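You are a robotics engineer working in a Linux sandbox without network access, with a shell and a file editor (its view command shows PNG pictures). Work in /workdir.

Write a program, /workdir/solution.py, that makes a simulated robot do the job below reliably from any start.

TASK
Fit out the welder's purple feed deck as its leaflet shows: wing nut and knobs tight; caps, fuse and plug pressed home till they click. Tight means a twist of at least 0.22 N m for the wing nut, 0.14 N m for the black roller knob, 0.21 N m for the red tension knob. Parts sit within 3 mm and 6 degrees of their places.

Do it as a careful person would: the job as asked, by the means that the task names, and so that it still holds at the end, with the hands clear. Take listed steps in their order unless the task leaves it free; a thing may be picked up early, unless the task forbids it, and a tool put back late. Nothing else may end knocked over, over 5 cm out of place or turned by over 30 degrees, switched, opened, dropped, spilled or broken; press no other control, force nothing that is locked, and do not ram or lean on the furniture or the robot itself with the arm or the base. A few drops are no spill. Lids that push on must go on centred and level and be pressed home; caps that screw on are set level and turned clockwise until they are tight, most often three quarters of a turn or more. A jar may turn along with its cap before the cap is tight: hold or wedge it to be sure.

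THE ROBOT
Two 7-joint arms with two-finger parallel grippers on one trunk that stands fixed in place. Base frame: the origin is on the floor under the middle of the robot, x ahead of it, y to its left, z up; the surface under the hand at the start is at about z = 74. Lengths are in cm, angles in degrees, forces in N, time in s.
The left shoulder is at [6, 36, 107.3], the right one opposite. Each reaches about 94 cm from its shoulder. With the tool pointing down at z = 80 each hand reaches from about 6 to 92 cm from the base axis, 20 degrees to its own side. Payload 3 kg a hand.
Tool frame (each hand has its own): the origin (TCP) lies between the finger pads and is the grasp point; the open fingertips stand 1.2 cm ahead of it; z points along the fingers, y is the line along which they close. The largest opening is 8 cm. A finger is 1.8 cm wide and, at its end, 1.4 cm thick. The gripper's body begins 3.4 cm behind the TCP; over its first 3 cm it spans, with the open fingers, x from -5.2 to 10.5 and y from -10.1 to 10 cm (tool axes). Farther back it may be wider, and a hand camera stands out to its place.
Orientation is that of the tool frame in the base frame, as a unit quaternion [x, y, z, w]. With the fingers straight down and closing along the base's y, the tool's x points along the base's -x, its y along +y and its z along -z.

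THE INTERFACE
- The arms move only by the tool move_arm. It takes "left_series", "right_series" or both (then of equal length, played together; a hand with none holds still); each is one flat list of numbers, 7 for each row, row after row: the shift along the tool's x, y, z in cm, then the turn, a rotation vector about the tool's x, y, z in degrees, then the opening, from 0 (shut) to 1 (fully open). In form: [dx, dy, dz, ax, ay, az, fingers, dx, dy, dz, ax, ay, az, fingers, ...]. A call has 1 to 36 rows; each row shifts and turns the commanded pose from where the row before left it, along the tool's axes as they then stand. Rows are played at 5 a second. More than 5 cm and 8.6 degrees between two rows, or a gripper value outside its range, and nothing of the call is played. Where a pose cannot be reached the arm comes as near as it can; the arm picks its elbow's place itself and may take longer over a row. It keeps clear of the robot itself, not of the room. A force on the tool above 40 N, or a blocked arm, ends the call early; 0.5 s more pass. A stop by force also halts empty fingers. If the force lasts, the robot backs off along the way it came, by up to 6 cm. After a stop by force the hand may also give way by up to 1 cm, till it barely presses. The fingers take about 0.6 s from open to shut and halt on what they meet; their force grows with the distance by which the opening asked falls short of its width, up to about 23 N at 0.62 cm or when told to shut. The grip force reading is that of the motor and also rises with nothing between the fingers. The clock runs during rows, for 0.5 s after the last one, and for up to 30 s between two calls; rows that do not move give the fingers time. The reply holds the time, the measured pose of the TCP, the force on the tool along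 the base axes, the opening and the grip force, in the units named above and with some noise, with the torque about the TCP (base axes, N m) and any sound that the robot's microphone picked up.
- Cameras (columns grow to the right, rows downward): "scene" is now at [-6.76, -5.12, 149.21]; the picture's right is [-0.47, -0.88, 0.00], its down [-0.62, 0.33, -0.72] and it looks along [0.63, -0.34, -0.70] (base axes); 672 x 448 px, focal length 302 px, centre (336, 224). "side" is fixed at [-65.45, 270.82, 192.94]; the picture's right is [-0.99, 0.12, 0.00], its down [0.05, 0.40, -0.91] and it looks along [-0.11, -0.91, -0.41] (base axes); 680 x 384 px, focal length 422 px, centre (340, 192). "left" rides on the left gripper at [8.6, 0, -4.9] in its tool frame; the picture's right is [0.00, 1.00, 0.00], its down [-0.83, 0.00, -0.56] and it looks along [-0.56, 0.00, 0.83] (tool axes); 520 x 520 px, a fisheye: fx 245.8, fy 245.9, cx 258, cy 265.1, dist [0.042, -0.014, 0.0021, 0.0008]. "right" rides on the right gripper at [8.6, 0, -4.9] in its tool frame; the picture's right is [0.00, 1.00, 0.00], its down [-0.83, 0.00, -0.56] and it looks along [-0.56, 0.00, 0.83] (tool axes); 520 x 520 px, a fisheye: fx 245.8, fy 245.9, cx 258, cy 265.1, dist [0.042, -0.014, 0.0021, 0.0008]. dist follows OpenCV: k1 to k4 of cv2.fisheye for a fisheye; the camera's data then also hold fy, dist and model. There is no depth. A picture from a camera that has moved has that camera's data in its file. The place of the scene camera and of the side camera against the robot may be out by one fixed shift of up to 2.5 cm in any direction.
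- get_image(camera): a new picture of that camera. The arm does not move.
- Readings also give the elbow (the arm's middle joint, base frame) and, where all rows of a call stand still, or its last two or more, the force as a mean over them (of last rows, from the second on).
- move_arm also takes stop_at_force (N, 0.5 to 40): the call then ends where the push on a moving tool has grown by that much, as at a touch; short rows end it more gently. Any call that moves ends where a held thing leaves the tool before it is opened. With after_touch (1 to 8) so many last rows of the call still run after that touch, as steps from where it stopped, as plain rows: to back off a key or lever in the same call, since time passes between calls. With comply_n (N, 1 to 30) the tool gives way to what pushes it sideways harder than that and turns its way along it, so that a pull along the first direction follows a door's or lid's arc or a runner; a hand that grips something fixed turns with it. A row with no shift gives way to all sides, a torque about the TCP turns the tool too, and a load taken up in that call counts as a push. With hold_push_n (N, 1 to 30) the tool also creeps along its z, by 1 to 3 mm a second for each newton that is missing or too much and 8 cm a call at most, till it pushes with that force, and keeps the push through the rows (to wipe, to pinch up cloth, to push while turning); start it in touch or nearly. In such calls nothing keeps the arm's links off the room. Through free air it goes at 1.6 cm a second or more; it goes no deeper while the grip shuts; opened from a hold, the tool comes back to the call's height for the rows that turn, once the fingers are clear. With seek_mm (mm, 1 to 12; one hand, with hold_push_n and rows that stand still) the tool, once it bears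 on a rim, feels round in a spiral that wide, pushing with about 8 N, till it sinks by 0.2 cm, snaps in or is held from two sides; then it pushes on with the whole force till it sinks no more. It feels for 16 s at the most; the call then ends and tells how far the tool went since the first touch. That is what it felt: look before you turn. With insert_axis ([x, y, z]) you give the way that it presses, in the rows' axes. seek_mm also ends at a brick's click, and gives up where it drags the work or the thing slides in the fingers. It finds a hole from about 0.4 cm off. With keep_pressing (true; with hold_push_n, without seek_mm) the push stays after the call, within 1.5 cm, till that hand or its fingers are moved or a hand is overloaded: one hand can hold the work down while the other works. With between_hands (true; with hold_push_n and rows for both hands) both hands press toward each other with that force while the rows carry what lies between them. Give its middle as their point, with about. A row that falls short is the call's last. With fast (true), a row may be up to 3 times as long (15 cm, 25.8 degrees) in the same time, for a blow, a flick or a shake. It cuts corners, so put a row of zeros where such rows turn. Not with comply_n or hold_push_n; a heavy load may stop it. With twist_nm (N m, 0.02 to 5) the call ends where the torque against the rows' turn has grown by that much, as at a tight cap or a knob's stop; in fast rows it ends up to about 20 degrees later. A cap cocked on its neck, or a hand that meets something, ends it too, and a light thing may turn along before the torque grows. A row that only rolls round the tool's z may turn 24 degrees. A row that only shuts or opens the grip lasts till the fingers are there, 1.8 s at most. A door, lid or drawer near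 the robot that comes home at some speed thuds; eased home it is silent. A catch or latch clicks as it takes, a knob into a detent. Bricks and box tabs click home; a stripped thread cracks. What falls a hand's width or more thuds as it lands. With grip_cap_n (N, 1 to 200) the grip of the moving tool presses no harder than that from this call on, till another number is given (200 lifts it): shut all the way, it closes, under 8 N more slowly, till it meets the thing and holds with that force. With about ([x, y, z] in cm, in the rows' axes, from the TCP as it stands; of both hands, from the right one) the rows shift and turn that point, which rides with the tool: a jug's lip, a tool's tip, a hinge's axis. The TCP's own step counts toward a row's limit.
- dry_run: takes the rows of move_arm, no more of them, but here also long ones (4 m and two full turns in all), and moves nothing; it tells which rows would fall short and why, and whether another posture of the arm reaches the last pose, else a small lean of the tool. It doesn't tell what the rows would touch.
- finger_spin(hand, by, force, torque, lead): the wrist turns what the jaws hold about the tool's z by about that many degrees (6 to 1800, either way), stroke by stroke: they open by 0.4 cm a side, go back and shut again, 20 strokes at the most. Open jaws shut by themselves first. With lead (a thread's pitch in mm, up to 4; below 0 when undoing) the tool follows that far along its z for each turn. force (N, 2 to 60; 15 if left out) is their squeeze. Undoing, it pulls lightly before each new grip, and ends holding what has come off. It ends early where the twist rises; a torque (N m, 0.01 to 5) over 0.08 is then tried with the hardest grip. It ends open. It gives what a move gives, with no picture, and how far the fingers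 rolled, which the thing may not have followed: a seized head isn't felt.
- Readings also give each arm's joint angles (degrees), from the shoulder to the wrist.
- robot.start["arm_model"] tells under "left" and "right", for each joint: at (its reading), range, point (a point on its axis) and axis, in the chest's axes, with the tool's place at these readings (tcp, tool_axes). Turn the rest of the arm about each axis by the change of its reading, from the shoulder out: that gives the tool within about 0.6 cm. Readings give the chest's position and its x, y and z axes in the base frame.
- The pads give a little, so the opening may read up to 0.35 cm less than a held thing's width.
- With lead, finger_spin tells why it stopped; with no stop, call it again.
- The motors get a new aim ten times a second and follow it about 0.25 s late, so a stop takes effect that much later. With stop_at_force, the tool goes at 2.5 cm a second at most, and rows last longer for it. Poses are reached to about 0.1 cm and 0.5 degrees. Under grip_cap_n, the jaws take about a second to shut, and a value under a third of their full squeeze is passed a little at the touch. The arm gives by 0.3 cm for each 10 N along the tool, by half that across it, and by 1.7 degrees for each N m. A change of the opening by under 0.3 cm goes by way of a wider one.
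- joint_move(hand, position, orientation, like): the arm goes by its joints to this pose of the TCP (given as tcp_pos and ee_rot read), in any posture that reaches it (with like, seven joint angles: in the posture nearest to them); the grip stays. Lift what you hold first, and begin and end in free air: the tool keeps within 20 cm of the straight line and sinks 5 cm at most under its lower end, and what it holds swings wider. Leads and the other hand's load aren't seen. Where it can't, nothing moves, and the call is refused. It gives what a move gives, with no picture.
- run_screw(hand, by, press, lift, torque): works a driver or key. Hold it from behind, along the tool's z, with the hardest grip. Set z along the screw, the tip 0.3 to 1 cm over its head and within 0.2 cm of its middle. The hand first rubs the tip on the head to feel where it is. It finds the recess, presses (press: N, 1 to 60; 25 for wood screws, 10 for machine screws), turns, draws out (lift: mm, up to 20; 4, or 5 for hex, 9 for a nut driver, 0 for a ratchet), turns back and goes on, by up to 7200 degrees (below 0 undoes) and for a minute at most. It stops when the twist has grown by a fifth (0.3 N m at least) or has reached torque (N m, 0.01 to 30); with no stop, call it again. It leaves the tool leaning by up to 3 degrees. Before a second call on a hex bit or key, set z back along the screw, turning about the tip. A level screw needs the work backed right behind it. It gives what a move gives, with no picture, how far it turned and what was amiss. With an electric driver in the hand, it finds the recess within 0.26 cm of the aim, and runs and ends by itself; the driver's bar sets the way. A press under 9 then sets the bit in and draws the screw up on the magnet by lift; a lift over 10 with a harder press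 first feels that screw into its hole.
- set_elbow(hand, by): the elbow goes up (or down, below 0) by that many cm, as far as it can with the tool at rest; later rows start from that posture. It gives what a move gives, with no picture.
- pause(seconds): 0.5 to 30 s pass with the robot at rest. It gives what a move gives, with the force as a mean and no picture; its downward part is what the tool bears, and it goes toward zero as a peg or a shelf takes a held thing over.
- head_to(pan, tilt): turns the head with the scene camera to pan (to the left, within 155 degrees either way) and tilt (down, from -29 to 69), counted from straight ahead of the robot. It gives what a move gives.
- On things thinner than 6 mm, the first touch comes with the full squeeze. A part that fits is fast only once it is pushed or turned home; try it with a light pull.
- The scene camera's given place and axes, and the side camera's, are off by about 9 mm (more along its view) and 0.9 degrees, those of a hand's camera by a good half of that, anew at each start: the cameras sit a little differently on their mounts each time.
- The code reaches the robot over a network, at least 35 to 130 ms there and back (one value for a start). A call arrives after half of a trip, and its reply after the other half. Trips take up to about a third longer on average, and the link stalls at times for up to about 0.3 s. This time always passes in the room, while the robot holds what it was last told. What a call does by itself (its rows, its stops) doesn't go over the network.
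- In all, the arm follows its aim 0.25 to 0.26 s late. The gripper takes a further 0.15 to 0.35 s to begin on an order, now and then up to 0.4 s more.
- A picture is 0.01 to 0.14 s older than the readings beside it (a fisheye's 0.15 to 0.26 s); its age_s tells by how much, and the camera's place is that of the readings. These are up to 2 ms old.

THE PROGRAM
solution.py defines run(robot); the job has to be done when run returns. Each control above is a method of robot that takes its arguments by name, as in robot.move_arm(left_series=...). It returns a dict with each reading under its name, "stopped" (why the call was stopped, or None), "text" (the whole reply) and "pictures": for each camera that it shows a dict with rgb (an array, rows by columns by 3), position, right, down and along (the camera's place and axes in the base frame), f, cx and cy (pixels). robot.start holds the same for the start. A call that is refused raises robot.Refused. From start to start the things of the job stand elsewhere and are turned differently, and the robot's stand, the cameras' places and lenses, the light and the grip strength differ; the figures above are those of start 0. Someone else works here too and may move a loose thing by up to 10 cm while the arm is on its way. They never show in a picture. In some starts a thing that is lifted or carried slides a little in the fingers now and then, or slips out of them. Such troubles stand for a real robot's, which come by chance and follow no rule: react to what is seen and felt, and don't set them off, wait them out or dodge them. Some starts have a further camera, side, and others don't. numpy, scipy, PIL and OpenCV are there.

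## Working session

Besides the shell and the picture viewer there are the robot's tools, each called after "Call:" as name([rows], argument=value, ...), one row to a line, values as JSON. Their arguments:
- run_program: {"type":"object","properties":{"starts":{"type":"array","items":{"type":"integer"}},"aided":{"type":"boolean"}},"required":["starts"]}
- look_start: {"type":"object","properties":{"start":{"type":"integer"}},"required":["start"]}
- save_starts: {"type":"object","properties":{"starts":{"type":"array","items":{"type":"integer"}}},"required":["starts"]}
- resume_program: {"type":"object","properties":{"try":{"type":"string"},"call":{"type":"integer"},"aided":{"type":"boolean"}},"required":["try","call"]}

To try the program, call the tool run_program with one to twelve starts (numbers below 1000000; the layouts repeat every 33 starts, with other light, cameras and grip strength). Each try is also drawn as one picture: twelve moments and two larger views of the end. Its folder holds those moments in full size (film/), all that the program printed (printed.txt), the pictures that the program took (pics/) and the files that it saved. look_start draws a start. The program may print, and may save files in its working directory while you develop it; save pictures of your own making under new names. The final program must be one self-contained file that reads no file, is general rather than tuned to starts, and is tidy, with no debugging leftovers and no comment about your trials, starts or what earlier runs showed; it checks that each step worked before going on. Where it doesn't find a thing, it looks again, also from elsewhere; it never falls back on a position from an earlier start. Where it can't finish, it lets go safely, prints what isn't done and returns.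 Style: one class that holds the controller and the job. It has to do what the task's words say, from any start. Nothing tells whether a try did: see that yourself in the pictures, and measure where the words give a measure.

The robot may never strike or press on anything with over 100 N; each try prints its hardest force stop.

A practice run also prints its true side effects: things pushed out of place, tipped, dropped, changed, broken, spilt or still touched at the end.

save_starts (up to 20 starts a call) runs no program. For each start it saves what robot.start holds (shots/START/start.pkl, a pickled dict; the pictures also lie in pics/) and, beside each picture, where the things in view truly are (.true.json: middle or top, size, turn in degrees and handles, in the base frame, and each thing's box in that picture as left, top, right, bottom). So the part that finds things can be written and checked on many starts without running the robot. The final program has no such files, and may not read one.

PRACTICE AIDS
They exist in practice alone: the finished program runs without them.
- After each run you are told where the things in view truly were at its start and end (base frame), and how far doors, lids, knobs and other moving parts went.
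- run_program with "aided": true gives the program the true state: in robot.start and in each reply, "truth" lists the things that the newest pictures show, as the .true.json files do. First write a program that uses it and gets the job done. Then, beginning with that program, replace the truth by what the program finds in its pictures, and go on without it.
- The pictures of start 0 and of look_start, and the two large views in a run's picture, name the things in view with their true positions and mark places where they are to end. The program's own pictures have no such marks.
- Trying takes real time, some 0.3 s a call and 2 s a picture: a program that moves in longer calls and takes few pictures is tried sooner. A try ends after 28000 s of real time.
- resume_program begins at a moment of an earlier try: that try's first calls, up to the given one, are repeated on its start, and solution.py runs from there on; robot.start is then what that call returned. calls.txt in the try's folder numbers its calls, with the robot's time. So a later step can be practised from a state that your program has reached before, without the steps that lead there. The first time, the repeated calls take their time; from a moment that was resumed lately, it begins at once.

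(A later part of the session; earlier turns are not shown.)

```bash
cd /workdir; cat src/30_shapes.py src/40_vision.py
```

```text
# ---- The things of the job. Each frame has its origin under the thing's middle, z up. ----

TABLE = 74.0
DECK_TOP = 4.0
SPINDLE, PIVOT, STUD, SHAFT = (0.5, 8.2), (2.8, -2.5), (2.8, -12.5), (-1.2, -7.5)
INLET, OUTLET, FUSE, PLUG = (0.3, -3.6), (0.3, -11.4), (-6.4, -3.8), (-6.4, -10.4)

DECK = [
    solid(rectangle(16.4, 28.4), 0, DECK_TOP, drawn="top", spacing=0.6),
    solid(rectangle(16.8, 28.8), 0, DECK_TOP - 0.3, drawn=""),
    solid(rectangle(8.2, 13.2, 0.5, -7.4), DECK_TOP, 5.2, spacing=0.35,
          holes=[rectangle(1.4, 2.1, *INLET), rectangle(1.4, 2.1, *OUTLET)]),
    solid(rectangle(3.0, 11.4, -6.4, -7.5), DECK_TOP, 5.4, spacing=0.35,
          holes=[rectangle(1.3, 1.7, *FUSE), circle(0.225, -6.4, -9.45), circle(0.225, -6.4, -11.35)]),
    solid(circle(1.5, *SPINDLE), DECK_TOP, 5.8, spacing=0.3),
    solid(circle(0.75, *SPINDLE), 5.8, 12.2, drawn="sides", spacing=0.3),
    solid(circle(0.4, *SPINDLE), 12.2, 13.2, drawn="top sides"),
    solid(circle(0.5, *PIVOT), 5.2, 7.0, drawn="top sides"),
    solid(circle(0.4, *STUD), 5.2, 6.9, drawn="top sides"),
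    solid(circle(0.9, *SHAFT), 5.2, 5.9, drawn="top sides"),
    solid(rectangle(1.0, 1.0, *SHAFT), 5.9, 7.0, drawn="top sides"),
    solid(circle(0.28, *SHAFT), 7.0, 7.8, drawn="top sides"),
    *(solid(circle(0.27, x, y), DECK_TOP - 0.1, DECK_TOP + 0.05, drawn="top")
      for x in (-7.4, 7.4) for y in (-13.4, 0.0, 13.4))]

CRADLE = [
    solid(rectangle(12.4, 15.5), 0, 0.6, drawn="top", spacing=0.4),
    solid(rectangle(1.8, 13.5, -3.4, 0.0), 0.6, 1.3, spacing=0.4),
    *(solid(rectangle(6.0, 0.8, 2.9, y), 0.6, 1.4, drawn="") for y in (-3.7, 2.9)),
    *(solid(circle(0.3, x, y), 0.55, 0.65, drawn="top") for x in (-5.4, 5.4) for y in (-6.95, 6.95))]


def ring(radius, height, bore, low=0.0, **options):
    return solid(circle(radius), low, height, [circle(bore)], **options)


def grip(width, tips, yaw=0.0, x=0.0, y=0.0):
    """A way to hold a part: the fingertips stand tips above its foot, and close across the yaw."""
    return {"width": width, "tips": tips, "yaw": yaw, "at": (x, y)}


def part(solids, period, grips, place, seat, entry, fixing="loose", yaw=0.0, torque=0.0):
    """A part looks the same after a turn by period (0: round). Going onto the deck at place, its foot
    meets the post or socket at the height entry and ends at the height seat."""
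    corners = np.vstack([piece["corners"] for piece in solids])
    return {"solids": solids, "period": period, "grips": grips, "fixing": fixing, "torque": torque,
            "seat": shift(*place, seat) @ turn(z=yaw), "travel": entry - seat, "corners": corners,
            "height": corners[:, 2].max(), "radius": np.hypot(*corners[:, :2].T).max()}


WING = [[0.75, 0.2], [1.46, 0.48], [2.28, 1.58], [2.1, 2.36], [1.41, 2.34], [0.75, 1.16]]
GUIDE = [solid(rectangle(2.0, 1.3), 0, 3.3), solid(circle(0.3), -1.68, 1.68, frame=shift(z=2.68) @ turn(y=90))]
GUIDE_GRIPS = [grip(1.3, 2.1, x=x) for x in (0.0, 0.55, -0.55)]
PIN = (1.6, -7.5)

PARTS = {
    "brake washer": part([ring(1.98, 0.4, 0.8)], 0, [grip(4.0, -0.3), grip(4.0, 0.07)], SPINDLE, 5.8, 12.2),
    "spool": part([ring(5.0, 0.28, 0.85, spacing=0.3), ring(5.0, 4.4, 0.85, low=4.12, spacing=0.3),
                   solid(circle(4.25), 0.28, 4.12, drawn="sides"),
                   *(ring(radius, 4.41, 0.85, low=-0.01, drawn="top foot", spacing=0.3) for radius in (4.0, 2.0))],
                  0, [], SPINDLE, 6.2, 12.2),
    "spool washer": part([ring(1.78, 0.38, 0.8)], 0, [grip(3.6, -0.3), grip(3.6, 0.07)], SPINDLE, 10.6, 12.2),
    "collar": part([ring(1.2, 1.36, 0.8)], 0, [grip(2.4, 0.25)], SPINDLE, 11.0, 12.2),
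    "wing nut": part([solid(circle(1.08), 0, 0.27, drawn="top"), ring(0.83, 1.14, 0.44, low=0.27, drawn="top sides"),
                      *(solid(WING, -0.24, 0.24, frame=turn(z=angle) @ turn(x=90)) for angle in (0, 180))],
                     180, [grip(1.66, 0.35)], SPINDLE, 12.4, 13.2, "screw", torque=0.22),
    "drive roller": part([solid(circle(1.5), 0, 1.18, [rectangle(1.07, 1.07)])], 90,
                         [grip(3.0, 0.15, yaw) for yaw in range(0, 90, 15)], SHAFT, 5.9, 7.0),
    "black knob": part([ring(1.27, 1.8, 0.32, low=0.55), solid(circle(0.7), 0, 0.55, drawn="")], 0,
                       [grip(2.6, 0.45)], SHAFT, 7.1, 7.8, "screw", torque=0.14),
    "inlet guide": part(GUIDE, 180, GUIDE_GRIPS, INLET, 4.0, 5.2, yaw=90),
    "outlet guide": part(GUIDE, 180, GUIDE_GRIPS, OUTLET, 4.0, 5.2, yaw=90),
    "pressure arm": part([solid(rectangle(12.2, 2.0), 0, 1.0, [circle(0.54, -5.0), circle(0.44, 5.0)], spacing=0.25),
                          solid(rectangle(2.38, 1.12, 0, -1.54), 0, 1.0),
                          solid(circle(0.4, 0, -1.2), 1.0, 2.65, drawn="top sides")], 360,
                         [grip(0.8, 1.15, yaw, y=-1.2) for yaw in (90, 270)], (2.8, -7.5), 5.2, 7.0, yaw=-90),
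    "idler bearing": part([ring(1.2, 0.79, 0.43), ring(0.99, 0.8, 0.64, low=0.78, drawn="top")], 0,
                          [grip(2.4, 0.1)], PIN, 6.2, 7.9),
    "green cap": part([solid(circle(0.85), 0, 1.2)], 0, [grip(1.7, 0.25)], PIVOT, 6.2, 7.0, "click"),
    "yellow cap": part([solid(circle(0.7), 0, 1.2)], 0, [grip(1.4, 0.25)], PIN, 7.0, 7.9, "click"),
    "red knob": part([ring(1.37, 2.6, 0.43, low=0.5), solid(circle(0.8), 0, 0.5, drawn="")], 0,
                     [grip(2.8, 1.3)], STUD, 6.2, 6.9, "screw", torque=0.21),
    "fuse": part([solid(rectangle(1.6, 1.2), 0, 2.7), solid(rectangle(1.2, 0.8), 2.7, 2.71, drawn="top")], 180,
                 [grip(1.2, 1.55), grip(1.6, 1.55, 90)], FUSE, 4.0, 5.4, "click", yaw=90),
    "plug": part([solid(rectangle(3.16, 1.33), 1.3, 3.54),
                  *(solid(circle(0.17, x), 0, 1.3, drawn="foot sides") for x in (-0.95, 0.95))], 180,
                 [grip(1.4, 1.9), grip(3.2, 1.9, 90)], PLUG, 4.1, 5.4, "click", yaw=90)}

LEAFLET = [solid(rectangle(32.2, 42.2, 16.1), -0.4, 0, frame=shift(z=0.5) @ turn(y=-57), drawn="top", spacing=1.0),
           solid([[0, 0], [20, 0], [17.5, 27]], -21.1, 21.1, frame=turn(x=90), drawn="")]
HOLDER = [solid(rectangle(2.8, 4.8), 0, 1.5, [circle(0.26, 0, y) for y in (-0.95, 0.95)])]


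# ---- Seeing. ----

def make_view(picture, tool, opening, mount):
    nominal = shift(*picture["position"])
    nominal[:3, :3] = Rotation.from_matrix(np.array([picture[axis] for axis in ("right", "down", "along")]).T).as_matrix()
    lens = {"dist": picture["dist"], "focal": np.array([picture["f"], picture["fy"]]),
            "centre": np.array([picture["cx"], picture["cy"]])}
    rgb = np.ascontiguousarray(picture["rgb"])
    rows, columns = np.indices(rgb.shape[:2])
    inside = np.hypot(columns - lens["centre"][0], rows - lens["centre"][1]) < 268
    inside[:3] = inside[-3:] = inside[:, :3] = inside[:, -3:] = False
    jaws = [tool @ turn(z=angle) @ shift(y=opening / 2) for angle in (0, 180)]
    return {"rgb": rgb, "soft": cv2.GaussianBlur(rgb.astype(np.float32), (0, 0), 0.6), "lens": lens,
            "inside": inside.astype(np.float32), "nominal": nominal, "camera": nominal @ nudge(mount), "tool": tool,
            "covers": [(GRIPPER_SOLIDS, tool), *((FINGER_SOLIDS, jaw) for jaw in jaws)]}


def in_sight(view, points, covers=()):
    """Which points lie in the picture and behind neither the hand nor one of the covers (solids, pose)."""
    seen = sample(view["inside"], project(view["lens"], view["camera"], points)) > 0.99
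    for solids, pose in (*view["covers"], *covers):
        if seen.any():
            seen[seen] = ~hidden(solids, pose, view["camera"][:3, 3], points[seen], margin=0.0)
    return seen


def find_edges(view, points, tangents, reach):
    """For each point of a model's edge: its pixel, the edge's normal, how far off the picture has it, a weight."""
    pixels = project(view["lens"], view["camera"], points)
    along = unit(project(view["lens"], view["camera"], points + 0.01 * tangents) - pixels)
    normals = np.c_[along[:, 1], -along[:, 0]]
    step = 0.25 if reach < 5 else 0.5
    half = int(0.5 / step)
    offsets = np.arange(-reach - 1, reach + 1.01, step)
    line = pixels[:, None] + offsets[:, None] * normals[:, None]
    profile = sum(sample(view["soft"], line + k * along[:, None]) for k in (-1, 0, 1)) / 3
    slope = np.linalg.norm(profile[:, 2 * half:] - profile[:, :-2 * half], axis=2)
    offsets, inner = offsets[half:-half], slope[:, 1:-1]
    merit = np.sqrt(inner) * np.exp(-0.5 * (offsets[1:-1] / (0.6 * reach)) ** 2) \
        * ((inner >= slope[:, :-2]) & (inner > slope[:, 2:]))
    best = merit.argmax(1) + 1
    before, peak, after = (slope[np.arange(len(best)), best + k] for k in (-1, 0, 1))
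    found = offsets[best] + step * np.clip(0.5 * (before - after) / np.minimum(before - 2 * peak + after, -1e-6), -1, 1)
    return pixels, normals, found, np.minimum(peak / 20, 1) * ((merit.max(1) > 0) & (peak > 4))


def fit_edges(solids, pose, views, spread, reaches, covers=(), mount=None):
    """Moves a thing till its edges lie on those of the pictures.

    spread tells how uncertain the pose is, along and about its own axes. With mount, the camera's
    seat on the hand is fitted too, in place. Returns the pose and the share of the edges that match.
    """
    start, moved = pose, np.zeros(6)
    stiffness = 1 / np.square(np.r_[spread, [] if mount is None else [0.6] * 3 + [0.8] * 3] + 1e-6)
    steps = 1e-3 * np.eye(6)
    share = 0.0
    for reach in reaches:
        rates, misses, weights = [], [], []
        for view in views:
            edges = visible_edges(solids, pose, view["camera"][:3, 3])
            edges = edges[in_sight(view, carry(pose, edges[:, :3]), covers)] if len(edges) else edges
            if len(edges) < 3:
                continue
            points = carry(pose, edges[:, :3])
            pixels, normals, miss, weight = find_edges(view, points, edges[:, 3:] @ pose[:3, :3].T, reach)
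            trials = [(view["camera"], carry(start @ nudge(moved + step), edges[:, :3])) for step in steps]
            if mount is not None:
                trials += [(view["nominal"] @ nudge(mount + step), points) for step in steps]
            rates.append(np.transpose([((project(view["lens"], *trial) - pixels) * normals).sum(1) / 1e-3
                                       for trial in trials]))
            misses.append(miss)
            weights.append(weight)
        if not rates:
            return start, 0.0
        rate, miss, weight = np.vstack(rates), np.concatenate(misses), np.concatenate(weights)
        so_far = moved if mount is None else np.r_[moved, mount]
        change = np.zeros(len(so_far))
        for _ in range(6):
            trust = weight / (1 + ((miss - rate @ change) / (0.25 * reach)) ** 2) / max(1.0, reach / 1.5) ** 2
            change = np.linalg.solve(rate.T @ (rate * trust[:, None]) + np.diag(stiffness),
                                     rate.T @ (trust * miss) - stiffness * so_far)
        moved += change[:6]
        pose = start @ nudge(moved)
        if mount is not None:
            mount += change[6:]
            for view in views:
                view["camera"] = view["nominal"] @ nudge(mount)
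        share = np.mean((np.abs(miss - rate @ change) < 0.8) & (weight > 0))
    return pose, share


def ground_grid(pose, length, width, cell):
    """Points of a patch in the pose's x-y plane; rows run along x, columns along y."""
    xs, ys = (np.arange(-size / 2, size / 2 + 1e-6, cell) for size in (length, width))
    return carry(pose, np.stack([*np.meshgrid(xs, ys, indexing="ij"), np.zeros((len(xs), len(ys)))], -1))


def unwarp(view, points, covers=()):
    """The colours at an array of points, and which of them are in sight."""
    seen = in_sight(view, points.reshape(-1, 3), covers).reshape(points.shape[:-1])
    return sample(view["soft"], project(view["lens"], view["camera"], points)), seen


def spot_deck(view):
    """The likeliest pose of the deck, by its pale top, dark plates and purple sides; and how well it fits."""
    cell, best = 0.5, (None, -1.0)
    patch = ground_grid(np.eye(4), 21, 33, cell)
    flat = patch.reshape(-1, 3)
    top, dark = (clearance(solids, shift(z=-height), flat).reshape(patch.shape[:2]) < 0
                 for solids, height in ((DECK[:1], 2.0), (DECK[2:4], 4.6)))
    front = (patch[..., 0] < -8.3) & (np.abs(patch[..., 1]) < 14)
    pattern = np.dstack([np.where(dark, -1.0, np.where(top, 1.0, -0.3)), front * 2.0]).astype(np.float32)
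    for yaw in range(-30, 31, 5):
        plane = shift(65, -20, TABLE + DECK_TOP + 0.4) @ turn(z=yaw)
        points = ground_grid(plane, 80, 110, cell)
        colours, seen = unwarp(view, points)
        logs = np.log(colours + 4)
        light = logs.mean(2)
        purple = np.minimum(logs[..., 0], logs[..., 2]) - logs[..., 1]
        image = np.dstack([light - np.median(light[seen]), 4 * np.clip(purple, 0, 0.4)]) * seen[..., None]
        scores = cv2.matchTemplate(image.astype(np.float32), pattern, cv2.TM_CCOEFF_NORMED)
        row, column = np.unravel_index(np.nan_to_num(scores).argmax(), scores.shape)
        if scores[row, column] > best[1]:
            middle = points[row + pattern.shape[0] // 2, column + pattern.shape[1] // 2]
            best = shift(*middle[:2], TABLE) @ turn(z=yaw), scores[row, column]
    return best


def log_colours(colours):
    """Brightness and two measures of hue that do not change with it."""
    logs = np.log(np.asarray(colours, np.float32) + 4)
    return np.stack([logs.mean(-1), logs[..., 0] - logs[..., 1], logs[..., 1] - logs[..., 2]], -1)


def balance(views, deck):
    """The hue of the deck's pale top and of the table round it, as this camera shows them."""
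    hues = []
    for patch in (ground_grid(deck @ shift(0, 6, DECK_TOP), 14, 12, 1.0), ground_grid(deck @ shift(-17, -8), 14, 44, 1.0)):
        found = [unwarp(view, patch, [(DECK[4:6], deck)]) for view in views]
        hues.append(np.median(log_colours(np.vstack([colours[seen] for colours, seen in found])), 0)[1:])
    return hues


def brownness(view, points, covers=()):
    """How much the picture looks like the table at these points (1; grey is 0), NaN out of sight."""
    colours, seen = unwarp(view, points, covers)
    white, brown = view["balance"]
    share = (log_colours(colours)[..., 1:] - white) @ (brown - white) / np.sum((brown - white) ** 2)
    return np.where(seen, np.clip(share, 0, 1), np.nan)


def known_mean(values, axis, least=1):
    """Mean of the values that are not NaN; NaN where fewer than least are."""
    count = np.sum(~np.isnan(values), axis)
    return np.where(count >= least, np.nansum(values, axis) / np.maximum(count, 1), np.nan)


def table_edge(views, start, breadth):
    """How far along the x of the start pose the table ends; None if it is not seen to."""
    cell, length = 0.2, 60.0
    points = ground_grid(start @ shift(length / 2), length, breadth, cell)[:, ::5]
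    brown = known_mean(np.array([brownness(view, points) for view in views]), 0)
    profile = known_mean(brown, 1, least=4)
    reach = int(2.0 / cell)
    drop = known_mean(np.array([profile[reach - k:len(profile) - reach - k] - profile[reach + k:len(profile) - reach + k]
                                for k in range(1, reach + 1)]), 0, least=reach)
    if not (drop > 0.3).any():
        return None
    return (np.nanargmax(drop) + reach) * cell


def spot_leaflets(views, deck):
    """Poses of the leaflets behind the deck, by the outline that their pale sheets have against the table."""
    across = np.linspace(-20, 20, 21)
    board = LEAFLET[0]["frame"]
    inner = [[0.8, y, 0] for y in across] + [[x, y, 0] for x in (1.5, 3, 4.5, 6, 7.5) for y in (-20.2, 20.2)]
    outer = [[-1.2, y, 0] for y in across] + [[x, y, 0] for x in (0, 1, 2, 3, 4) for y in (-22.6, 22.6)]
    points = np.vstack([carry(board, inner), outer])
    cell = 1.0
    places = ground_grid(deck @ shift(24, 30), 24, 120, cell)
    maps = {}
    best = np.full(places.shape[:2], -1.0), np.zeros(places.shape[:2])
    for height in set(np.round(points[:, 2])):
        field = ground_grid(deck @ shift(24, 30, height), 44, 170, 0.5)
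        maps[height] = known_mean(np.array([brownness(view, field, [(DECK[1:3], deck)]) for view in views]), 0).astype(np.float32)
    local = carry(inverse(deck), places)
    for yaw in range(-14, 15, 2):
        offsets = carry(turn(z=yaw), points)
        brown = np.array([sample(maps[round(z)], np.stack([local[..., 1] + y + 55, local[..., 0] + x - 2], -1) * 2)
                          for x, y, z in offsets])
        contrast = np.nan_to_num(brown[len(inner):] - brown[:len(inner)], nan=0.25)
        score = (contrast[:len(across)].mean(0) + contrast[len(across):].mean(0)) / 2
        best = np.maximum(score, best[0]), np.where(score > best[0], yaw, best[1])
    found = []
    for _ in range(2):
        row, column = np.unravel_index(best[0].argmax(), best[0].shape)
        found.append((deck @ shift(*local[row, column]) @ turn(z=best[1][row, column]), best[0][row, column]))
        best[0][:, max(0, column - 40):column + 40] = -1
    return found
```

```bash
cd /workdir; cat src/49_class.py src/50_motion.py src/55_looking.py
```

```text
class Trouble(Exception):
    """A step did not work as planned."""


class FeedDeckFitter:
    """Controls the two arms and fits out the feed deck."""

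    def __init__(self, robot):
        self.robot = robot
        self.state = robot.start
        chest = shift(*self.state["chest position"])
        chest[:3, :3] = Rotation.from_matrix(np.transpose(self.state["chest axes"])).as_matrix()
        self.chain = {hand: read_chain(self.state["arm_model"][hand], chest, SIDE[hand]) for hand in HANDS}
        self.aim = {hand: self.pose(hand) for hand in HANDS}
        self.opening = dict.fromkeys(HANDS, FULL_OPENING)
        self.mount = {hand: np.zeros(6) for hand in HANDS}
        self.hub = {"right": np.array([50.0, -25.0, 100.0]), "left": np.array([50.0, 20.0, 100.0])}
        self.held = dict.fromkeys(HANDS)
        self.things = {}
        self.balance = dict.fromkeys(HANDS)
        self.parked = set()
        self.resting = {}
        for hand in HANDS:
            self.note_rest(hand)

    # ---- Readings and calls ----

    def pose(self, hand):
        pose = shift(*self.state[hand + "_tcp_pos"])
        pose[:3, :3] = Rotation.from_quat(self.state[hand + "_ee_rot"]).as_matrix()
        return pose

    def joints(self, hand):
        return np.array(self.state[hand + "_joint angles"], float)

    def width(self, hand):
        return self.state[hand + "_width"]

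    def force(self, hand):
        return np.array(self.state.get(hand + "_mean force", self.state[hand + "_contact_force"]), float)

    def call(self, hand, control, /, **arguments):
        """Uses a control that leaves the hand's aim where the hand ends. Returns why it stopped."""
        self.state = getattr(self.robot, control)(**arguments)
        self.aim[hand] = self.pose(hand)
        return self.state["stopped"]

    def play(self, hand, poses, rest=0, **options):
        """Leads the hand's aim through the poses, a row for each. Returns why it stopped."""
        poses = list(poses)
        poses += [poses[-1] if poses else self.aim[hand]] * rest
        for first in range(0, len(poses), 36):
            aim, series = self.aim[hand], []
            for pose in poses[first:first + 36]:
                row = inverse(aim) @ pose
                series += [*row[:3, 3], *rotation_vector(row), self.opening[hand] / FULL_OPENING]
                aim = pose
            stopped = self.call(hand, "move_arm", **{hand + "_series": [round(float(v), 5) for v in series]}, **options)
            if stopped:
                return stopped
            if "hold_push_n" not in options and gap(aim, self.aim[hand])[0] < 1.5:
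                self.aim[hand] = aim
        return None

    def slide(self, hand, goal, step=2.0, rest=0, **options):
        return self.play(hand, way_poses(self.aim[hand], goal, step=step), rest, **options)

    def set_fingers(self, hand, opening, **options):
        self.opening[hand] = float(np.clip(opening, 0, FULL_OPENING))
        return self.play(hand, [], rest=3, **options)

    def settle(self, hand, goal, within=0.04):
        """Works off the play in the joints till the measured pose is the goal."""
        for _ in range(8):
            error = goal @ inverse(self.pose(hand))
            offset, twist = goal[:3, 3] - self.pose(hand)[:3, 3], rotation_vector(error)
            if np.linalg.norm(offset * [1, 1, 0.4]) < within and np.linalg.norm(twist) < 0.6:
                break
            aim = shift(*(self.aim[hand][:3, 3] + 0.7 * offset)) @ turn(*0.6 * twist) \
                @ shift(*-self.aim[hand][:3, 3]) @ self.aim[hand]
            if self.slide(hand, aim):
                break

    # ---- Keeping clear of things ----

    def add_thing(self, name, solids, pose):
        corners = carry(pose, np.vstack([piece["corners"] for piece in solids]))
        self.things[name] = {"solids": solids, "pose": pose, "low": corners.min(0), "high": corners.max(0)}

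    def slack(self, points, ignore=()):
        """Least room that the points (x, y, z, radius) have, up to 3 cm."""
        least = 3.0
        centres, radii = points[:, :3], points[:, 3]
        low, high = centres - radii[:, None] - least, centres + radii[:, None] + least
        lowest, highest = low.min(0), high.max(0)
        for name, thing in self.things.items():
            if name in ignore or (thing["low"] > highest).any() or (thing["high"] < lowest).any():
                continue
            near = ((low < thing["high"]) & (high > thing["low"])).all(1)
            if near.any():
                least = min(least, (clearance(thing["solids"], thing["pose"], centres[near]) - radii[near]).min())
        return least

    def hand_slack(self, pose, opening, ignore=(), load=None):
        points = hand_points(opening)
        if load is not None:
            points = np.vstack([points, load])
        return self.slack(placed(pose, points), ignore)

    def arm_slack(self, hand, joints, pose):
        """Room between this arm and the things, and between it and the other arm at its rest."""
        arm = arm_points(self.chain[hand], joints)
        mine, theirs = np.vstack([arm, placed(pose, HAND_BALLS)]), self.resting[OTHER[hand]]
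        apart = np.linalg.norm(mine[:, None, :3] - theirs[:, :3], axis=2) - mine[:, 3:] - theirs[:, 3]
        return min(self.slack(arm), apart.min() - 2.0)

    def note_rest(self, hand):
        self.resting[hand] = np.vstack([arm_points(self.chain[hand], self.joints(hand)), placed(self.pose(hand), HAND_BALLS)])

    def follow(self, hand, joints, poses):
        """The posture in which the arm ends when led through the poses; None if it would fail or touch."""
        for pose in poses:
            before, joints = joints, solve_joints(self.chain[hand], joints, pose)
            if joints is None or np.abs(joints - before).max() > 25 or self.arm_slack(hand, joints, pose) < 0:
                return None
        return joints

    def postures(self, hand, pose):
        """Yields postures that reach the pose and keep clear, the plainest first."""
        chain, side = self.chain[hand], SIDE[hand]
        reach = pose[:3, 3] - 20 * pose[:3, 2] - chain["points"][0]
        if np.linalg.norm(reach) > 81:
            return
        bearing = bearing_of(chain, pose)
        roll = wrap(side * (split_turn(pose)[1] - bearing) + 45) - 45
        far = np.hypot(*reach[:2])
        joints = np.array([-side * bearing, far - 40, 0, 215 - 1.7 * far, 0, 55, roll])
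        for swivel in (0, 20, 40, 60, -20, -40):
            found = solve_joints(chain, joints, pose, -side * swivel, rounds=30)
            if found is not None:
                if self.arm_slack(hand, found, pose) >= 0:
                    yield found

    def can_repose(self, hand, start, end):
        """Whether the arm can go from one posture to another by its joints."""
        for share in np.linspace(0.1, 0.9, 5 + int(np.abs(end - start).max() / 15)):
            between = start + share * (end - start)
            tool = forward(self.chain[hand], between)[3]
            if self.arm_slack(hand, between, tool) < -0.5 or self.room(hand, tool) < 1.2:
                return False
        return True

    def room(self, hand, pose):
        """Room of the hand as it is now, with what it holds, at this pose."""
        return self.hand_slack(pose, self.width(hand), load=self.load(hand))

    def ways(self, hand, start, goal):
        """Yields the corners before and after the leg on which the hand turns, the shortest way first."""
        def raised(pose, height):
            return shift(z=max(0.0, TABLE + height - pose[2, 3])) @ pose

        def at_hub(pose):
            return shift(*(self.hub[hand] - pose[:3, 3])) @ pose

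        yield [start], [goal]
        for height in (9, 13, 18, 24):
            if TABLE + height > min(start[2, 3], goal[2, 3]):
                yield [start, raised(start, height)], [raised(goal, height), goal]
        for height in (0, 13, 20):
            yield [start, raised(start, height), at_hub(start)], [at_hub(goal), raised(goal, height), goal]

    def plan_way(self, hand, goal, then=()):
        """Rows that lead to the goal in a posture from which the arm can go on through the poses of then.

        Returns the rows before a change of posture, that posture (or None) and the rows after it; or None.
        """
        def rows(corners, laps=0):
            legs = [way_poses(a, b, laps) for a, b in zip(corners, corners[1:]) if laps or max(gap(a, b)) > 0.01]
            return [pose for leg in legs for pose in leg + leg[-1:]]

        def free(poses):
            for a, b in zip(poses, poses[1:]):
                for pose in way_poses(a, b, step=1.5):
                    need = min(1.2, *(room + 0.15 * np.hypot(*(pose - end)[:2, 3]) - 0.1 for end, room in ends))
                    if self.room(hand, pose) < need:
                        return False
            return True

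        chain, start, now = self.chain[hand], self.aim[hand], self.joints(hand)
        ends = [(pose, self.room(hand, pose)) for pose in (start, goal)]
        finals = [joints for joints in self.postures(hand, goal) if self.follow(hand, joints, then) is not None]
        if not finals or ends[1][1] < 0:
            return None
        swing = SIDE[hand] * (finals[0][6] - now[6]) + bearing_of(chain, goal) - bearing_of(chain, start)
        laps = round((swing - wrap(split_turn(goal)[1] - split_turn(start)[1])) / 360)
        fallback = None
        for before, after in self.ways(hand, start, goal):
            first, second = rows(before), rows([before[-1], after[0]], laps) + rows(after)
            between = self.follow(hand, now, first) if free([start, *first, *second]) else None
            if between is None:
                continue
            direct = self.follow(hand, between, [*second, *then]) is not None
            for final in finals[:3]:
                wanted = self.follow(hand, final, [*second[::-1], before[-1]])
                if wanted is None:
                    continue
                if direct and np.linalg.norm(forward(chain, wanted)[1][3] - forward(chain, between)[1][3]) < 9:
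                    return [], None, first + second
                if self.can_repose(hand, between, wanted):
                    return first, wanted, second
            if direct and fallback is None:
                fallback = [], None, first + second
        return fallback

    def go(self, hand, goal, then=()):
        """Takes the hand through free air to the goal. Returns False, unmoved, if there is no way."""
        self.park(OTHER[hand])
        return self.travel(hand, goal, then)

    def park(self, hand):
        """Takes the hand out of the other one's way."""
        if hand not in self.parked:
            if not any(self.travel(hand, tool_pose(place, yaw)) for place in PARKING[hand] for yaw in (0, -60 * SIDE[hand])):
                raise Trouble(f"the {hand} arm finds no way to its rest")
            self.parked.add(hand)
            self.note_rest(hand)

    def travel(self, hand, goal, then=()):
        plan = self.plan_way(hand, goal, then)
        if plan is None:
            return False
        self.parked.discard(hand)
        first, posture, second = plan
        stopped = self.play(hand, first)
        if posture is not None and not stopped:
            pose = self.aim[hand]
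            stopped = self.call(hand, "joint_move", hand=hand, position=pose[:3, 3].tolist(), like=posture.tolist(),
                                orientation=Rotation.from_matrix(pose[:3, :3]).as_quat().tolist())
        stopped = stopped or self.play(hand, second)
        if stopped:
            raise Trouble(f"the {hand} arm was stopped on its way ({stopped})")
        return True

    # ---- Looking ----

    def look(self, hand):
        self.play(hand, [], rest=1)
        return self.see(hand, self.robot.get_image(camera=hand)["pictures"][hand])

    def see(self, hand, picture):
        view = make_view(picture, self.pose(hand), self.width(hand), self.mount[hand])
        view["balance"] = self.balance[hand]
        self.note(view=view, hand=hand)
        return view

    def covers(self, point, but=(), reach=25.0):
        """The things near a point, which may hide it."""
        return [(thing["solids"], thing["pose"]) for name, thing in self.things.items()
                if name not in (*but, "table", "wall", "unseen") and
                np.linalg.norm(np.clip(point, thing["low"], thing["high"]) - point) < reach]

    def look_at(self, hand, point, distance, but=(), yaw=0.0, steep=90.0, unlike=()):
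        """A picture of a point, as nearly as may be with that yaw and that steep; None if the hand finds
        no place for one. It keeps away from the places of the pictures in unlike."""
        seen_at = CAMERA + distance * unit([-0.2, 0, 1])
        covers, options = self.covers(point, but), []
        for turned, lean in itertools.product(range(0, 360, 30), range(-48, 49, 12)):
            tool = facing(point, seen_at, yaw + turned, lean)
            eye = carry(tool, CAMERA)
            toward = unit(eye - point)
            cost = abs(np.degrees(np.arcsin(toward[2])) - steep) + abs(wrap(turned)) / 6 + sum(
                100 * max(0.0, 0.6 - np.linalg.norm(toward - unit(view["camera"][:3, 3] - point))) for view in unlike)
            options.append((cost, tool, eye))
        for _, tool, eye in sorted(options, key=lambda option: option[0])[:70]:
            if self.room(hand, tool) > 1.5 and not any(hidden(*cover, eye, point[None])[0] for cover in covers) \
                    and self.go(hand, tool):
                return self.look(hand)
        return None

    # ---- Getting to know the table ----

    def find_deck(self):
        """Places the deck roughly. Returns a first picture from each hand."""
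        views = {hand: self.see(hand, self.robot.start["pictures"][hand]) for hand in HANDS}
        self.add_thing("table", [solid(rectangle(110, 300), -5, 0, drawn="")], shift(75, 0, TABLE))
        self.add_thing("unseen", [solid(rectangle(110, 300), 0, 17, drawn="")], shift(75, 0, TABLE))
        for position in (None, (45, 15, 112), (55, 25, 108), (38, 30, 112)):
            if position is not None:
                for hand in HANDS:
                    if self.go(hand, tool_pose(np.multiply(position, [1, SIDE[hand], 1]))):
                        views[hand] = self.look(hand)
            for view in views.values():
                deck, score = spot_deck(view)
                deck, share = fit_edges(DECK, deck, [view], [2, 2, 0.5, 0.5, 0.5, 5], (10, 6, 4, 3, 2, 2))
                self.note("deck", score, share)
                if score > 0.45 and share > 0.55:
                    self.add_thing("deck", DECK, shift(*deck[:2, 3], TABLE) @ turn(z=yaw_of(deck)))
                    return views
        raise Trouble("the feed deck is not to be seen")

    def on_deck(self, *position):
        return self.things["deck"]["pose"] @ shift(*position)

    def map_room(self, views, margin):
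        """Notes the wall at the table's right edge and the leaflets behind the deck."""
        deck = self.on_deck()
        start = deck @ turn(z=-90) @ shift(20, -5)
        edge = table_edge(views, start, 50)
        if edge is not None:
            self.add_thing("wall", [solid(rectangle(20, 300, 10), -TABLE, 150, drawn="")], start @ shift(edge + 0.4 - margin))
        for index, (pose, score) in enumerate(spot_leaflets(views, deck)):
            self.things.pop(f"leaflet {index}", None)
            if score > 0.45:
                if not margin:
                    pose = fit_edges(LEAFLET, pose, views, [1, 1, 0, 0, 0, 2], (6, 4, 3, 2), [(DECK, deck)])[0]
                self.add_thing(f"leaflet {index}", LEAFLET, pose @ shift(-margin))
            self.note("leaflet", pose[:2, 3] - deck[:2, 3], yaw_of(pose), score, "edge", edge)

    def calibrate(self, hand, views, shots):
        """Fits the camera's seat on the hand to pictures of the deck from several sides."""
        spread = [1.5, 1.5, 0.05, 0, 0, 2] if hand == "right" else [0] * 6
        share = 0.0
        for shot in (None, *shots):
            if shot is not None:
                place, distance, yaw, steep = shot
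                view = self.look_at(hand, self.on_deck(*place, 5.5)[:3, 3], distance, ("deck",), yaw, steep)
                if view is None:
                    continue
                views.append(view)
            reaches = (14, 10, 6, 4, 3, 2) if len(views) < 4 else (6, 4, 3, 2, 1.5)
            start = shift(*self.on_deck()[:2, 3], TABLE) @ turn(z=yaw_of(self.on_deck()))
            deck, share = fit_edges(DECK, start, views, spread, reaches, mount=self.mount[hand])
            if hand == "right":
                self.add_thing("deck", DECK, deck)
            self.note("mount", hand, self.mount[hand], deck[:3, 3], yaw_of(deck), share)
        if share < 0.55 or len(views) < 4:
            raise Trouble(f"the {hand} camera's pictures do not fit the deck")
        self.balance[hand] = balance(views, self.on_deck())
        for view in views:
            view["balance"] = self.balance[hand]

    def survey(self):
        """Calibrates both cameras and takes pictures of the whole work place."""
        first = self.find_deck()
        for view in first.values():
            view["balance"] = balance([view], self.on_deck())
        self.map_room(list(first.values()), margin=2.0)
        self.add_thing("unseen", [solid(rectangle(110, 300), 0, 11, drawn="")], shift(75, 0, TABLE))
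        self.hub = {hand: self.on_deck(-14, 16 + 20 * SIDE[hand], 25)[:3, 3] for hand in HANDS}
        views = []
        for hand, shots, spots in (
                ("left", [((0, 5), 26, -30, 55), ((0, 6), 20, -100, 55), ((0, 6), 20, 20, 50)],
                 [(-20, 24), (-4, 27), (15, 26)]),
                ("right", [((0, 0), 22, 0, 70), ((0, -4), 18, 70, 50), ((0, -4), 18, -70, 50), ((-1, -6), 14, 0, 80)],
                 [(-21, 0), (-20, -25), (2, -27), (23, -27), (15, -9), (15, 7)]))[::-1]:
            taken = [first[hand]]
            self.calibrate(hand, taken, shots)
            for spot in spots:
                taken.append(self.look_at(hand, self.on_deck(*spot, 0.5)[:3, 3], 23))
            views += [view for view in taken if view is not None]
        self.map_room(views, margin=0.0)
        return views
```

```bash
cd /workdir; cat src/60_handling.py; for f in exp/dev.py exp/world.py exp/survey.py lib.py t12.py; do echo "#### $f"; cat $f; done
```

```text
    def load(self, hand):
        """Points, in the tool's frame, of what the hand holds."""
        if self.held[hand] is None:
            return None
        points = carry(self.held[hand]["seat"], PARTS[self.held[hand]["name"]]["corners"])
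        return np.c_[points, np.full(len(points), 0.05)]

    # ---- Choosing how to hold a part ----

    def in_reach(self, hand, pose):
        return next(self.postures(hand, pose), None) is not None

    def grasp_options(self, name):
        """All ways to take the part where it stands, the most upright first."""
        spec, pose = PARTS[name], self.things[name]["pose"]
        options = []
        for hold, lean in itertools.product(spec["grips"], LEANS):
            height = hold["tips"] + FINGERTIP * np.cos(np.radians(lean)) + 0.9 * abs(np.sin(np.radians(lean)))
            for yaw in np.arange(0, 360, min(spec["period"], 180) or 15) if len(spec["grips"]) != 2 or spec["period"] != 360 else [0]:
                tool = pose @ tool_pose((*hold["at"], height), hold["yaw"] + yaw, lean)
                cost = abs(lean) + 5 * (lean > 0) + 6 * spec["grips"].index(hold) * (spec["period"] != 90) \
                    + abs(split_turn(tool)[1]) / 30
                options.append({"name": name, "tool": tool, "seat": inverse(tool) @ pose, "width": hold["width"],
                                "lean": lean, "cost": cost})
        return sorted(options, key=lambda option: option["cost"])

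    def can_take(self, hand, grasp):
        """Whether the hand gets round the part and away with it; notes the opening that it needs."""
        tool, ignore = grasp["tool"], (grasp["name"], "table", "cradle")
        if np.linalg.norm(tool[:3, 3] - 20 * tool[:3, 2] - self.chain[hand]["points"][0]) > 81:
            return False
        way = [tool, *(tool @ shift(z=-back) for back in (1, 2.5, HOVER)), shift(z=1.5) @ tool, shift(z=LIFT) @ tool]
        for spare, need in ((1.2, 0.4), (0.6, 0.15)):
            grasp["opening"] = grasp["width"] + spare
            if all(self.hand_slack(pose, grasp["opening"], ignore) >= need and
                   self.hand_slack(pose, grasp["opening"], ignore[:1]) >= 0 for pose in way):
                grasp["cost"] += 8 * (need < 0.4)
                return self.in_reach(hand, tool) and self.in_reach(hand, way[3])
        return False

    def seatings(self, hand, grasp):
        """Ways to bring the held part to its place: the tool's pose with the part seated, and how far
        above that the fingers have to let go. The lowest and roomiest first."""
        spec = PARTS[grasp["name"]]
        seat = self.things["deck"]["pose"] @ spec["seat"]
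        found = []
        for yaw in np.arange(0, 360, 30 if spec["fixing"] == "screw" else spec["period"] or 15):
            tool = seat @ turn(z=yaw) @ inverse(grasp["seat"])
            short, room = spec["travel"] + 0.4, 0.0
            for lower in np.r_[np.arange(spec["travel"] + 0.2, 0.05, -0.25), 0.0]:
                slack = self.hand_slack(shift(z=lower) @ tool, grasp["width"] + 0.5, (grasp["name"],))
                if slack < 0.06:
                    break
                short, room = lower, slack
            if short <= spec["travel"] - 0.5:
                found.append({"tool": tool, "short": short, "yaw": yaw,
                              "cost": short * 4 - 3 * min(room, 0.6) + abs(split_turn(tool)[1] - 10) / 60})
        for seating in sorted(found, key=lambda seating: seating["cost"]):
            if self.in_reach(hand, shift(z=seating["short"]) @ seating["tool"]):
                yield seating

    def choose_grasp(self, name):
        """A grasp from which the part goes straight onto the deck, or else one that fetches it."""
        options, spec = self.grasp_options(name), PARTS[name]
        best = None
        for grasp in options:
            if grasp["lean"] and spec["fixing"] != "loose" or abs(grasp["lean"]) > 35 or best and grasp["cost"] > best["cost"]:
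                continue
            if self.can_take("right", grasp):
                seating = next(self.seatings("right", grasp), None)
                if seating is not None:
                    grasp["cost"] += 10 * min(seating["short"], 1.0)
                    if best is None or grasp["cost"] < best["cost"]:
                        best = dict(grasp, hand="right", direct=True)
        if best is not None:
            return best
        for grasp in self.grasp_options(name):
            for hand in HANDS:
                if self.can_take(hand, grasp):
                    return dict(grasp, hand=hand, direct=False)
        raise Trouble(f"no hand gets at the {name}")
#### exp/dev.py

    def note(self, *words, view=None, hand=None):
        import pickle
        if not hasattr(self, "logfile"):
            self.logfile = open("log.txt", "w"); self.shots = []
            np.set_printoptions(precision=2, suppress=True, linewidth=200)
        if view is not None:
            self.shots.append(dict(hand=hand, tool=view["tool"], nominal=view["nominal"], opening=self.width(hand), time=self.state["time"], held=self.held[hand]))
            words = ("picture", len(self.shots) - 1, hand, view["tool"][:3, 3], "yaw", split_turn(view["tool"])[1], "tip", np.linalg.norm(split_turn(view["tool"])[0]))
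        pickle.dump(dict(shots=self.shots, mount=self.mount, balance=self.balance, things={n: t["pose"] for n, t in self.things.items()}), open("log.pkl", "wb"))
        self.logfile.write(f"{self.state['time']:.1f} " + " ".join(f"{w:.2f}" if isinstance(w, (float, np.floating)) else str(w) for w in words) + "\n"); self.logfile.flush()
#### exp/world.py

    NAMES={'brake washer':'brake washer','blue wire spool':'spool','spool washer':'spool washer','spool collar':'collar','drive roller':'drive roller','inlet guide':'inlet guide','outlet guide':'outlet guide','pressure arm':'pressure arm','idler bearing':'idler bearing','wing nut':'wing nut','black roller knob':'black knob','yellow bearing cap':'yellow cap','green pivot cap':'green cap','red tension knob':'red knob','orange fuse':'fuse','polarity plug':'plug'}
    def true_world(j,deck,truth,leaf=18):
        j.add_thing('deck',DECK,deck)
        j.add_thing('table',[solid(rectangle(90,250,13,0),-5,0,drawn='')],deck)
        j.add_thing('wall',[solid(rectangle(300,20,0,-48.4),-74,150,drawn='')],deck)
        j.add_thing('leaflet',[solid([[leaf,0],[46,0],[46,28],[leaf+19,28]],-70,25,frame=turn(x=90),drawn='')],deck)
        j.add_thing('cradle',CRADLE,deck@shift(-3.3,25.9))
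        j.add_thing('jig',[solid(rectangle(40,60,0,66.5),0,6,drawn='')],deck)
        j.add_thing('block',[solid(rectangle(3,5.5,-7.5,-31.5),0,2,drawn='')],deck)
        j.hub={'right':carry(deck,[-14,-4,24]),'left':carry(deck,[-14,36,26])}
        for t in truth:
            if t['name'] not in j.NAMES: continue
            n=j.NAMES[t['name']]; p=shift(*t['centre'][:2],t['foot_top_z'][0])@turn(z=t['yaw'])
            if n=='spool' and t['tilt']>45: p=shift(*t['centre'])@turn(y=-90)@shift(z=-2.2)
            if n=='pressure arm': p=p@shift(y=.55)
            j.add_thing(n,PARTS[n]['solids'],p)
#### exp/survey.py


def run(robot):
    j=FeedDeckFitter(robot); j.survey(); j.note('end')
#### lib.py
"""offline: all module-level code of the solution plus helpers"""
import json,glob,pickle,time,sys,os
for f in sorted(glob.glob('/workdir/src/[1-4]*.py')):
    if '49_' not in f: exec(compile(open(f).read(),f,'exec'))
np.set_printoptions(precision=3,suppress=True,linewidth=200)
CAM=np.eye(4); CAM[:3,3]=8.6,0,-4.9
def loadv(path,x=np.zeros(6),opening=8.,tool=None):
    global CAM
    c=json.load(open(path.replace('.png','.json'))); c['rgb']=cv2.imread(path)[:,:,::-1].copy()
    v=make_view(c,np.eye(4),opening,x)
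    v=make_view(c,v['nominal']@inverse(CAM) if tool is None else tool,opening,x); v['path']=path
    return v
def start_of(s): return pickle.load(open(f'/workdir/shots/{s}/start.pkl','rb'))
def _cam():
    st=start_of(1); p=shift(*st['right_tcp_pos']); p[:3,:3]=Rotation.from_quat(st['right_ee_rot']).as_matrix()
    return inverse(p)@make_view(st['pictures']['right'],p,8,np.zeros(6))['nominal']
CAM=_cam()
def truth_of(s): return {t['name']:t for t in json.load(open(f'/workdir/shots/{s%33}/pics/000_scene.true.json'))['things']}
def overlay(v,items,centre,half,S,col=(0,255,255),rot=True,covers=(),r=12):
    c=project(v['lens'],v['camera'],np.array(centre,float)); n=int(2*half*S)
    M=np.array([[S,0,n/2-S*c[0]],[0,S,n/2-S*c[1]]]); 
    if rot: M=np.array([[-S,0,n/2+S*c[0]],[0,-S,n/2+S*c[1]]])
    im=cv2.warpAffine(v['rgb'],M,(n,n),flags=cv2.INTER_CUBIC)
    for sol,pose in items:
        e=visible_edges(sol,pose,v['camera'][:3,3]); P=carry(pose,e[:,:3])
        if len(P)==0: continue
        P=P[in_sight(v,P,covers)]
        uv=project(v['lens'],v['camera'],P)@M[:,:2].T+M[:,2]
        for p in uv: cv2.circle(im,(int(p[0]*16),int(p[1]*16)),r,col,-1,cv2.LINE_AA,4)
    return im
def save(p,im): 
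    im=np.clip(im,0,255).astype(np.uint8); cv2.imwrite(p,im[:,:,::-1] if im.ndim==3 else im)
def tile(ims,cols):
    ims=list(ims)
    while len(ims)%cols: ims.append(ims[0]*0)
    return np.vstack([np.hstack(ims[i:i+cols]) for i in range(0,len(ims),cols)])
def label(im,t):
    im=np.ascontiguousarray(im); cv2.putText(im,str(t),(4,14),0,.45,(255,255,0),1,cv2.LINE_AA); return im
def run_log(run):
    """views of a dev run, with the final calibration"""
    d=glob.glob(f'/workdir/runs/{run}')[0]; L=pickle.load(open(d+'/log.pkl','rb')); V=[]
    files={h:sorted(glob.glob(f'{d}/pics/*_{h}.png')) for h in HANDS}; pos={f:np.array(json.load(open(f[:-3]+'json'))['position']) for h in HANDS for f in files[h]}
    for s in L['shots']:
        f=next(f for f in files[s['hand']] if np.linalg.norm(pos[f]-s['nominal'][:3,3])<.02); files[s['hand']]=files[s['hand']][files[s['hand']].index(f)+1:]
        v=loadv(f,L['mount'][s['hand']],s['opening'],s['tool']); v.update(hand=s['hand'],balance=L['balance'][s['hand']],time=s['time'],held=s['held'],opening=s['opening']); V.append(v)
    return V,L
#### t12.py
from lib import *
import solution as S, types
for s in map(int,sys.argv[1:]):
    st=dict(start_of(s)); j=S.FeedDeckFitter(types.SimpleNamespace(start=st)); T=truth_of(s)
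    deck=shift(*(np.array(T['blue wire spool']['centre'][:2])+[.4,-25.5]),74); j.true_world(deck,T.values())
    def park(h,p):
        j.state=dict(j.state); q=next(j.postures(h,tool_pose(p))); j.state[h+'_joint angles']=list(q); j.state[h+'_tcp_pos']=p
    j.arm_slack=lambda hand,joints,pose: j.slack(arm_points(j.chain[hand],joints))
    out=[]; t=time.time()
    for n,spec in PARTS.items():
        if n!='spool':
            try:
                g=j.choose_grasp(n); z=next(j.seatings('right',g))['short'] if g['direct'] else 0
                out.append(f"{n[:3]}:{g['hand'][0]}{'' if g['direct'] else '*'}{g['lean'] or ''}"+(f"/{z:.1f}" if z else ''))
            except S.Trouble: out.append(f"{n[:3]}:NONE{j.things[n]['pose'][:2,3]-deck[:2,3]}")
        j.add_thing(n,spec['solids'],deck@spec['seat'])
    print(s,' '.join(out),round(time.time()-t))
```

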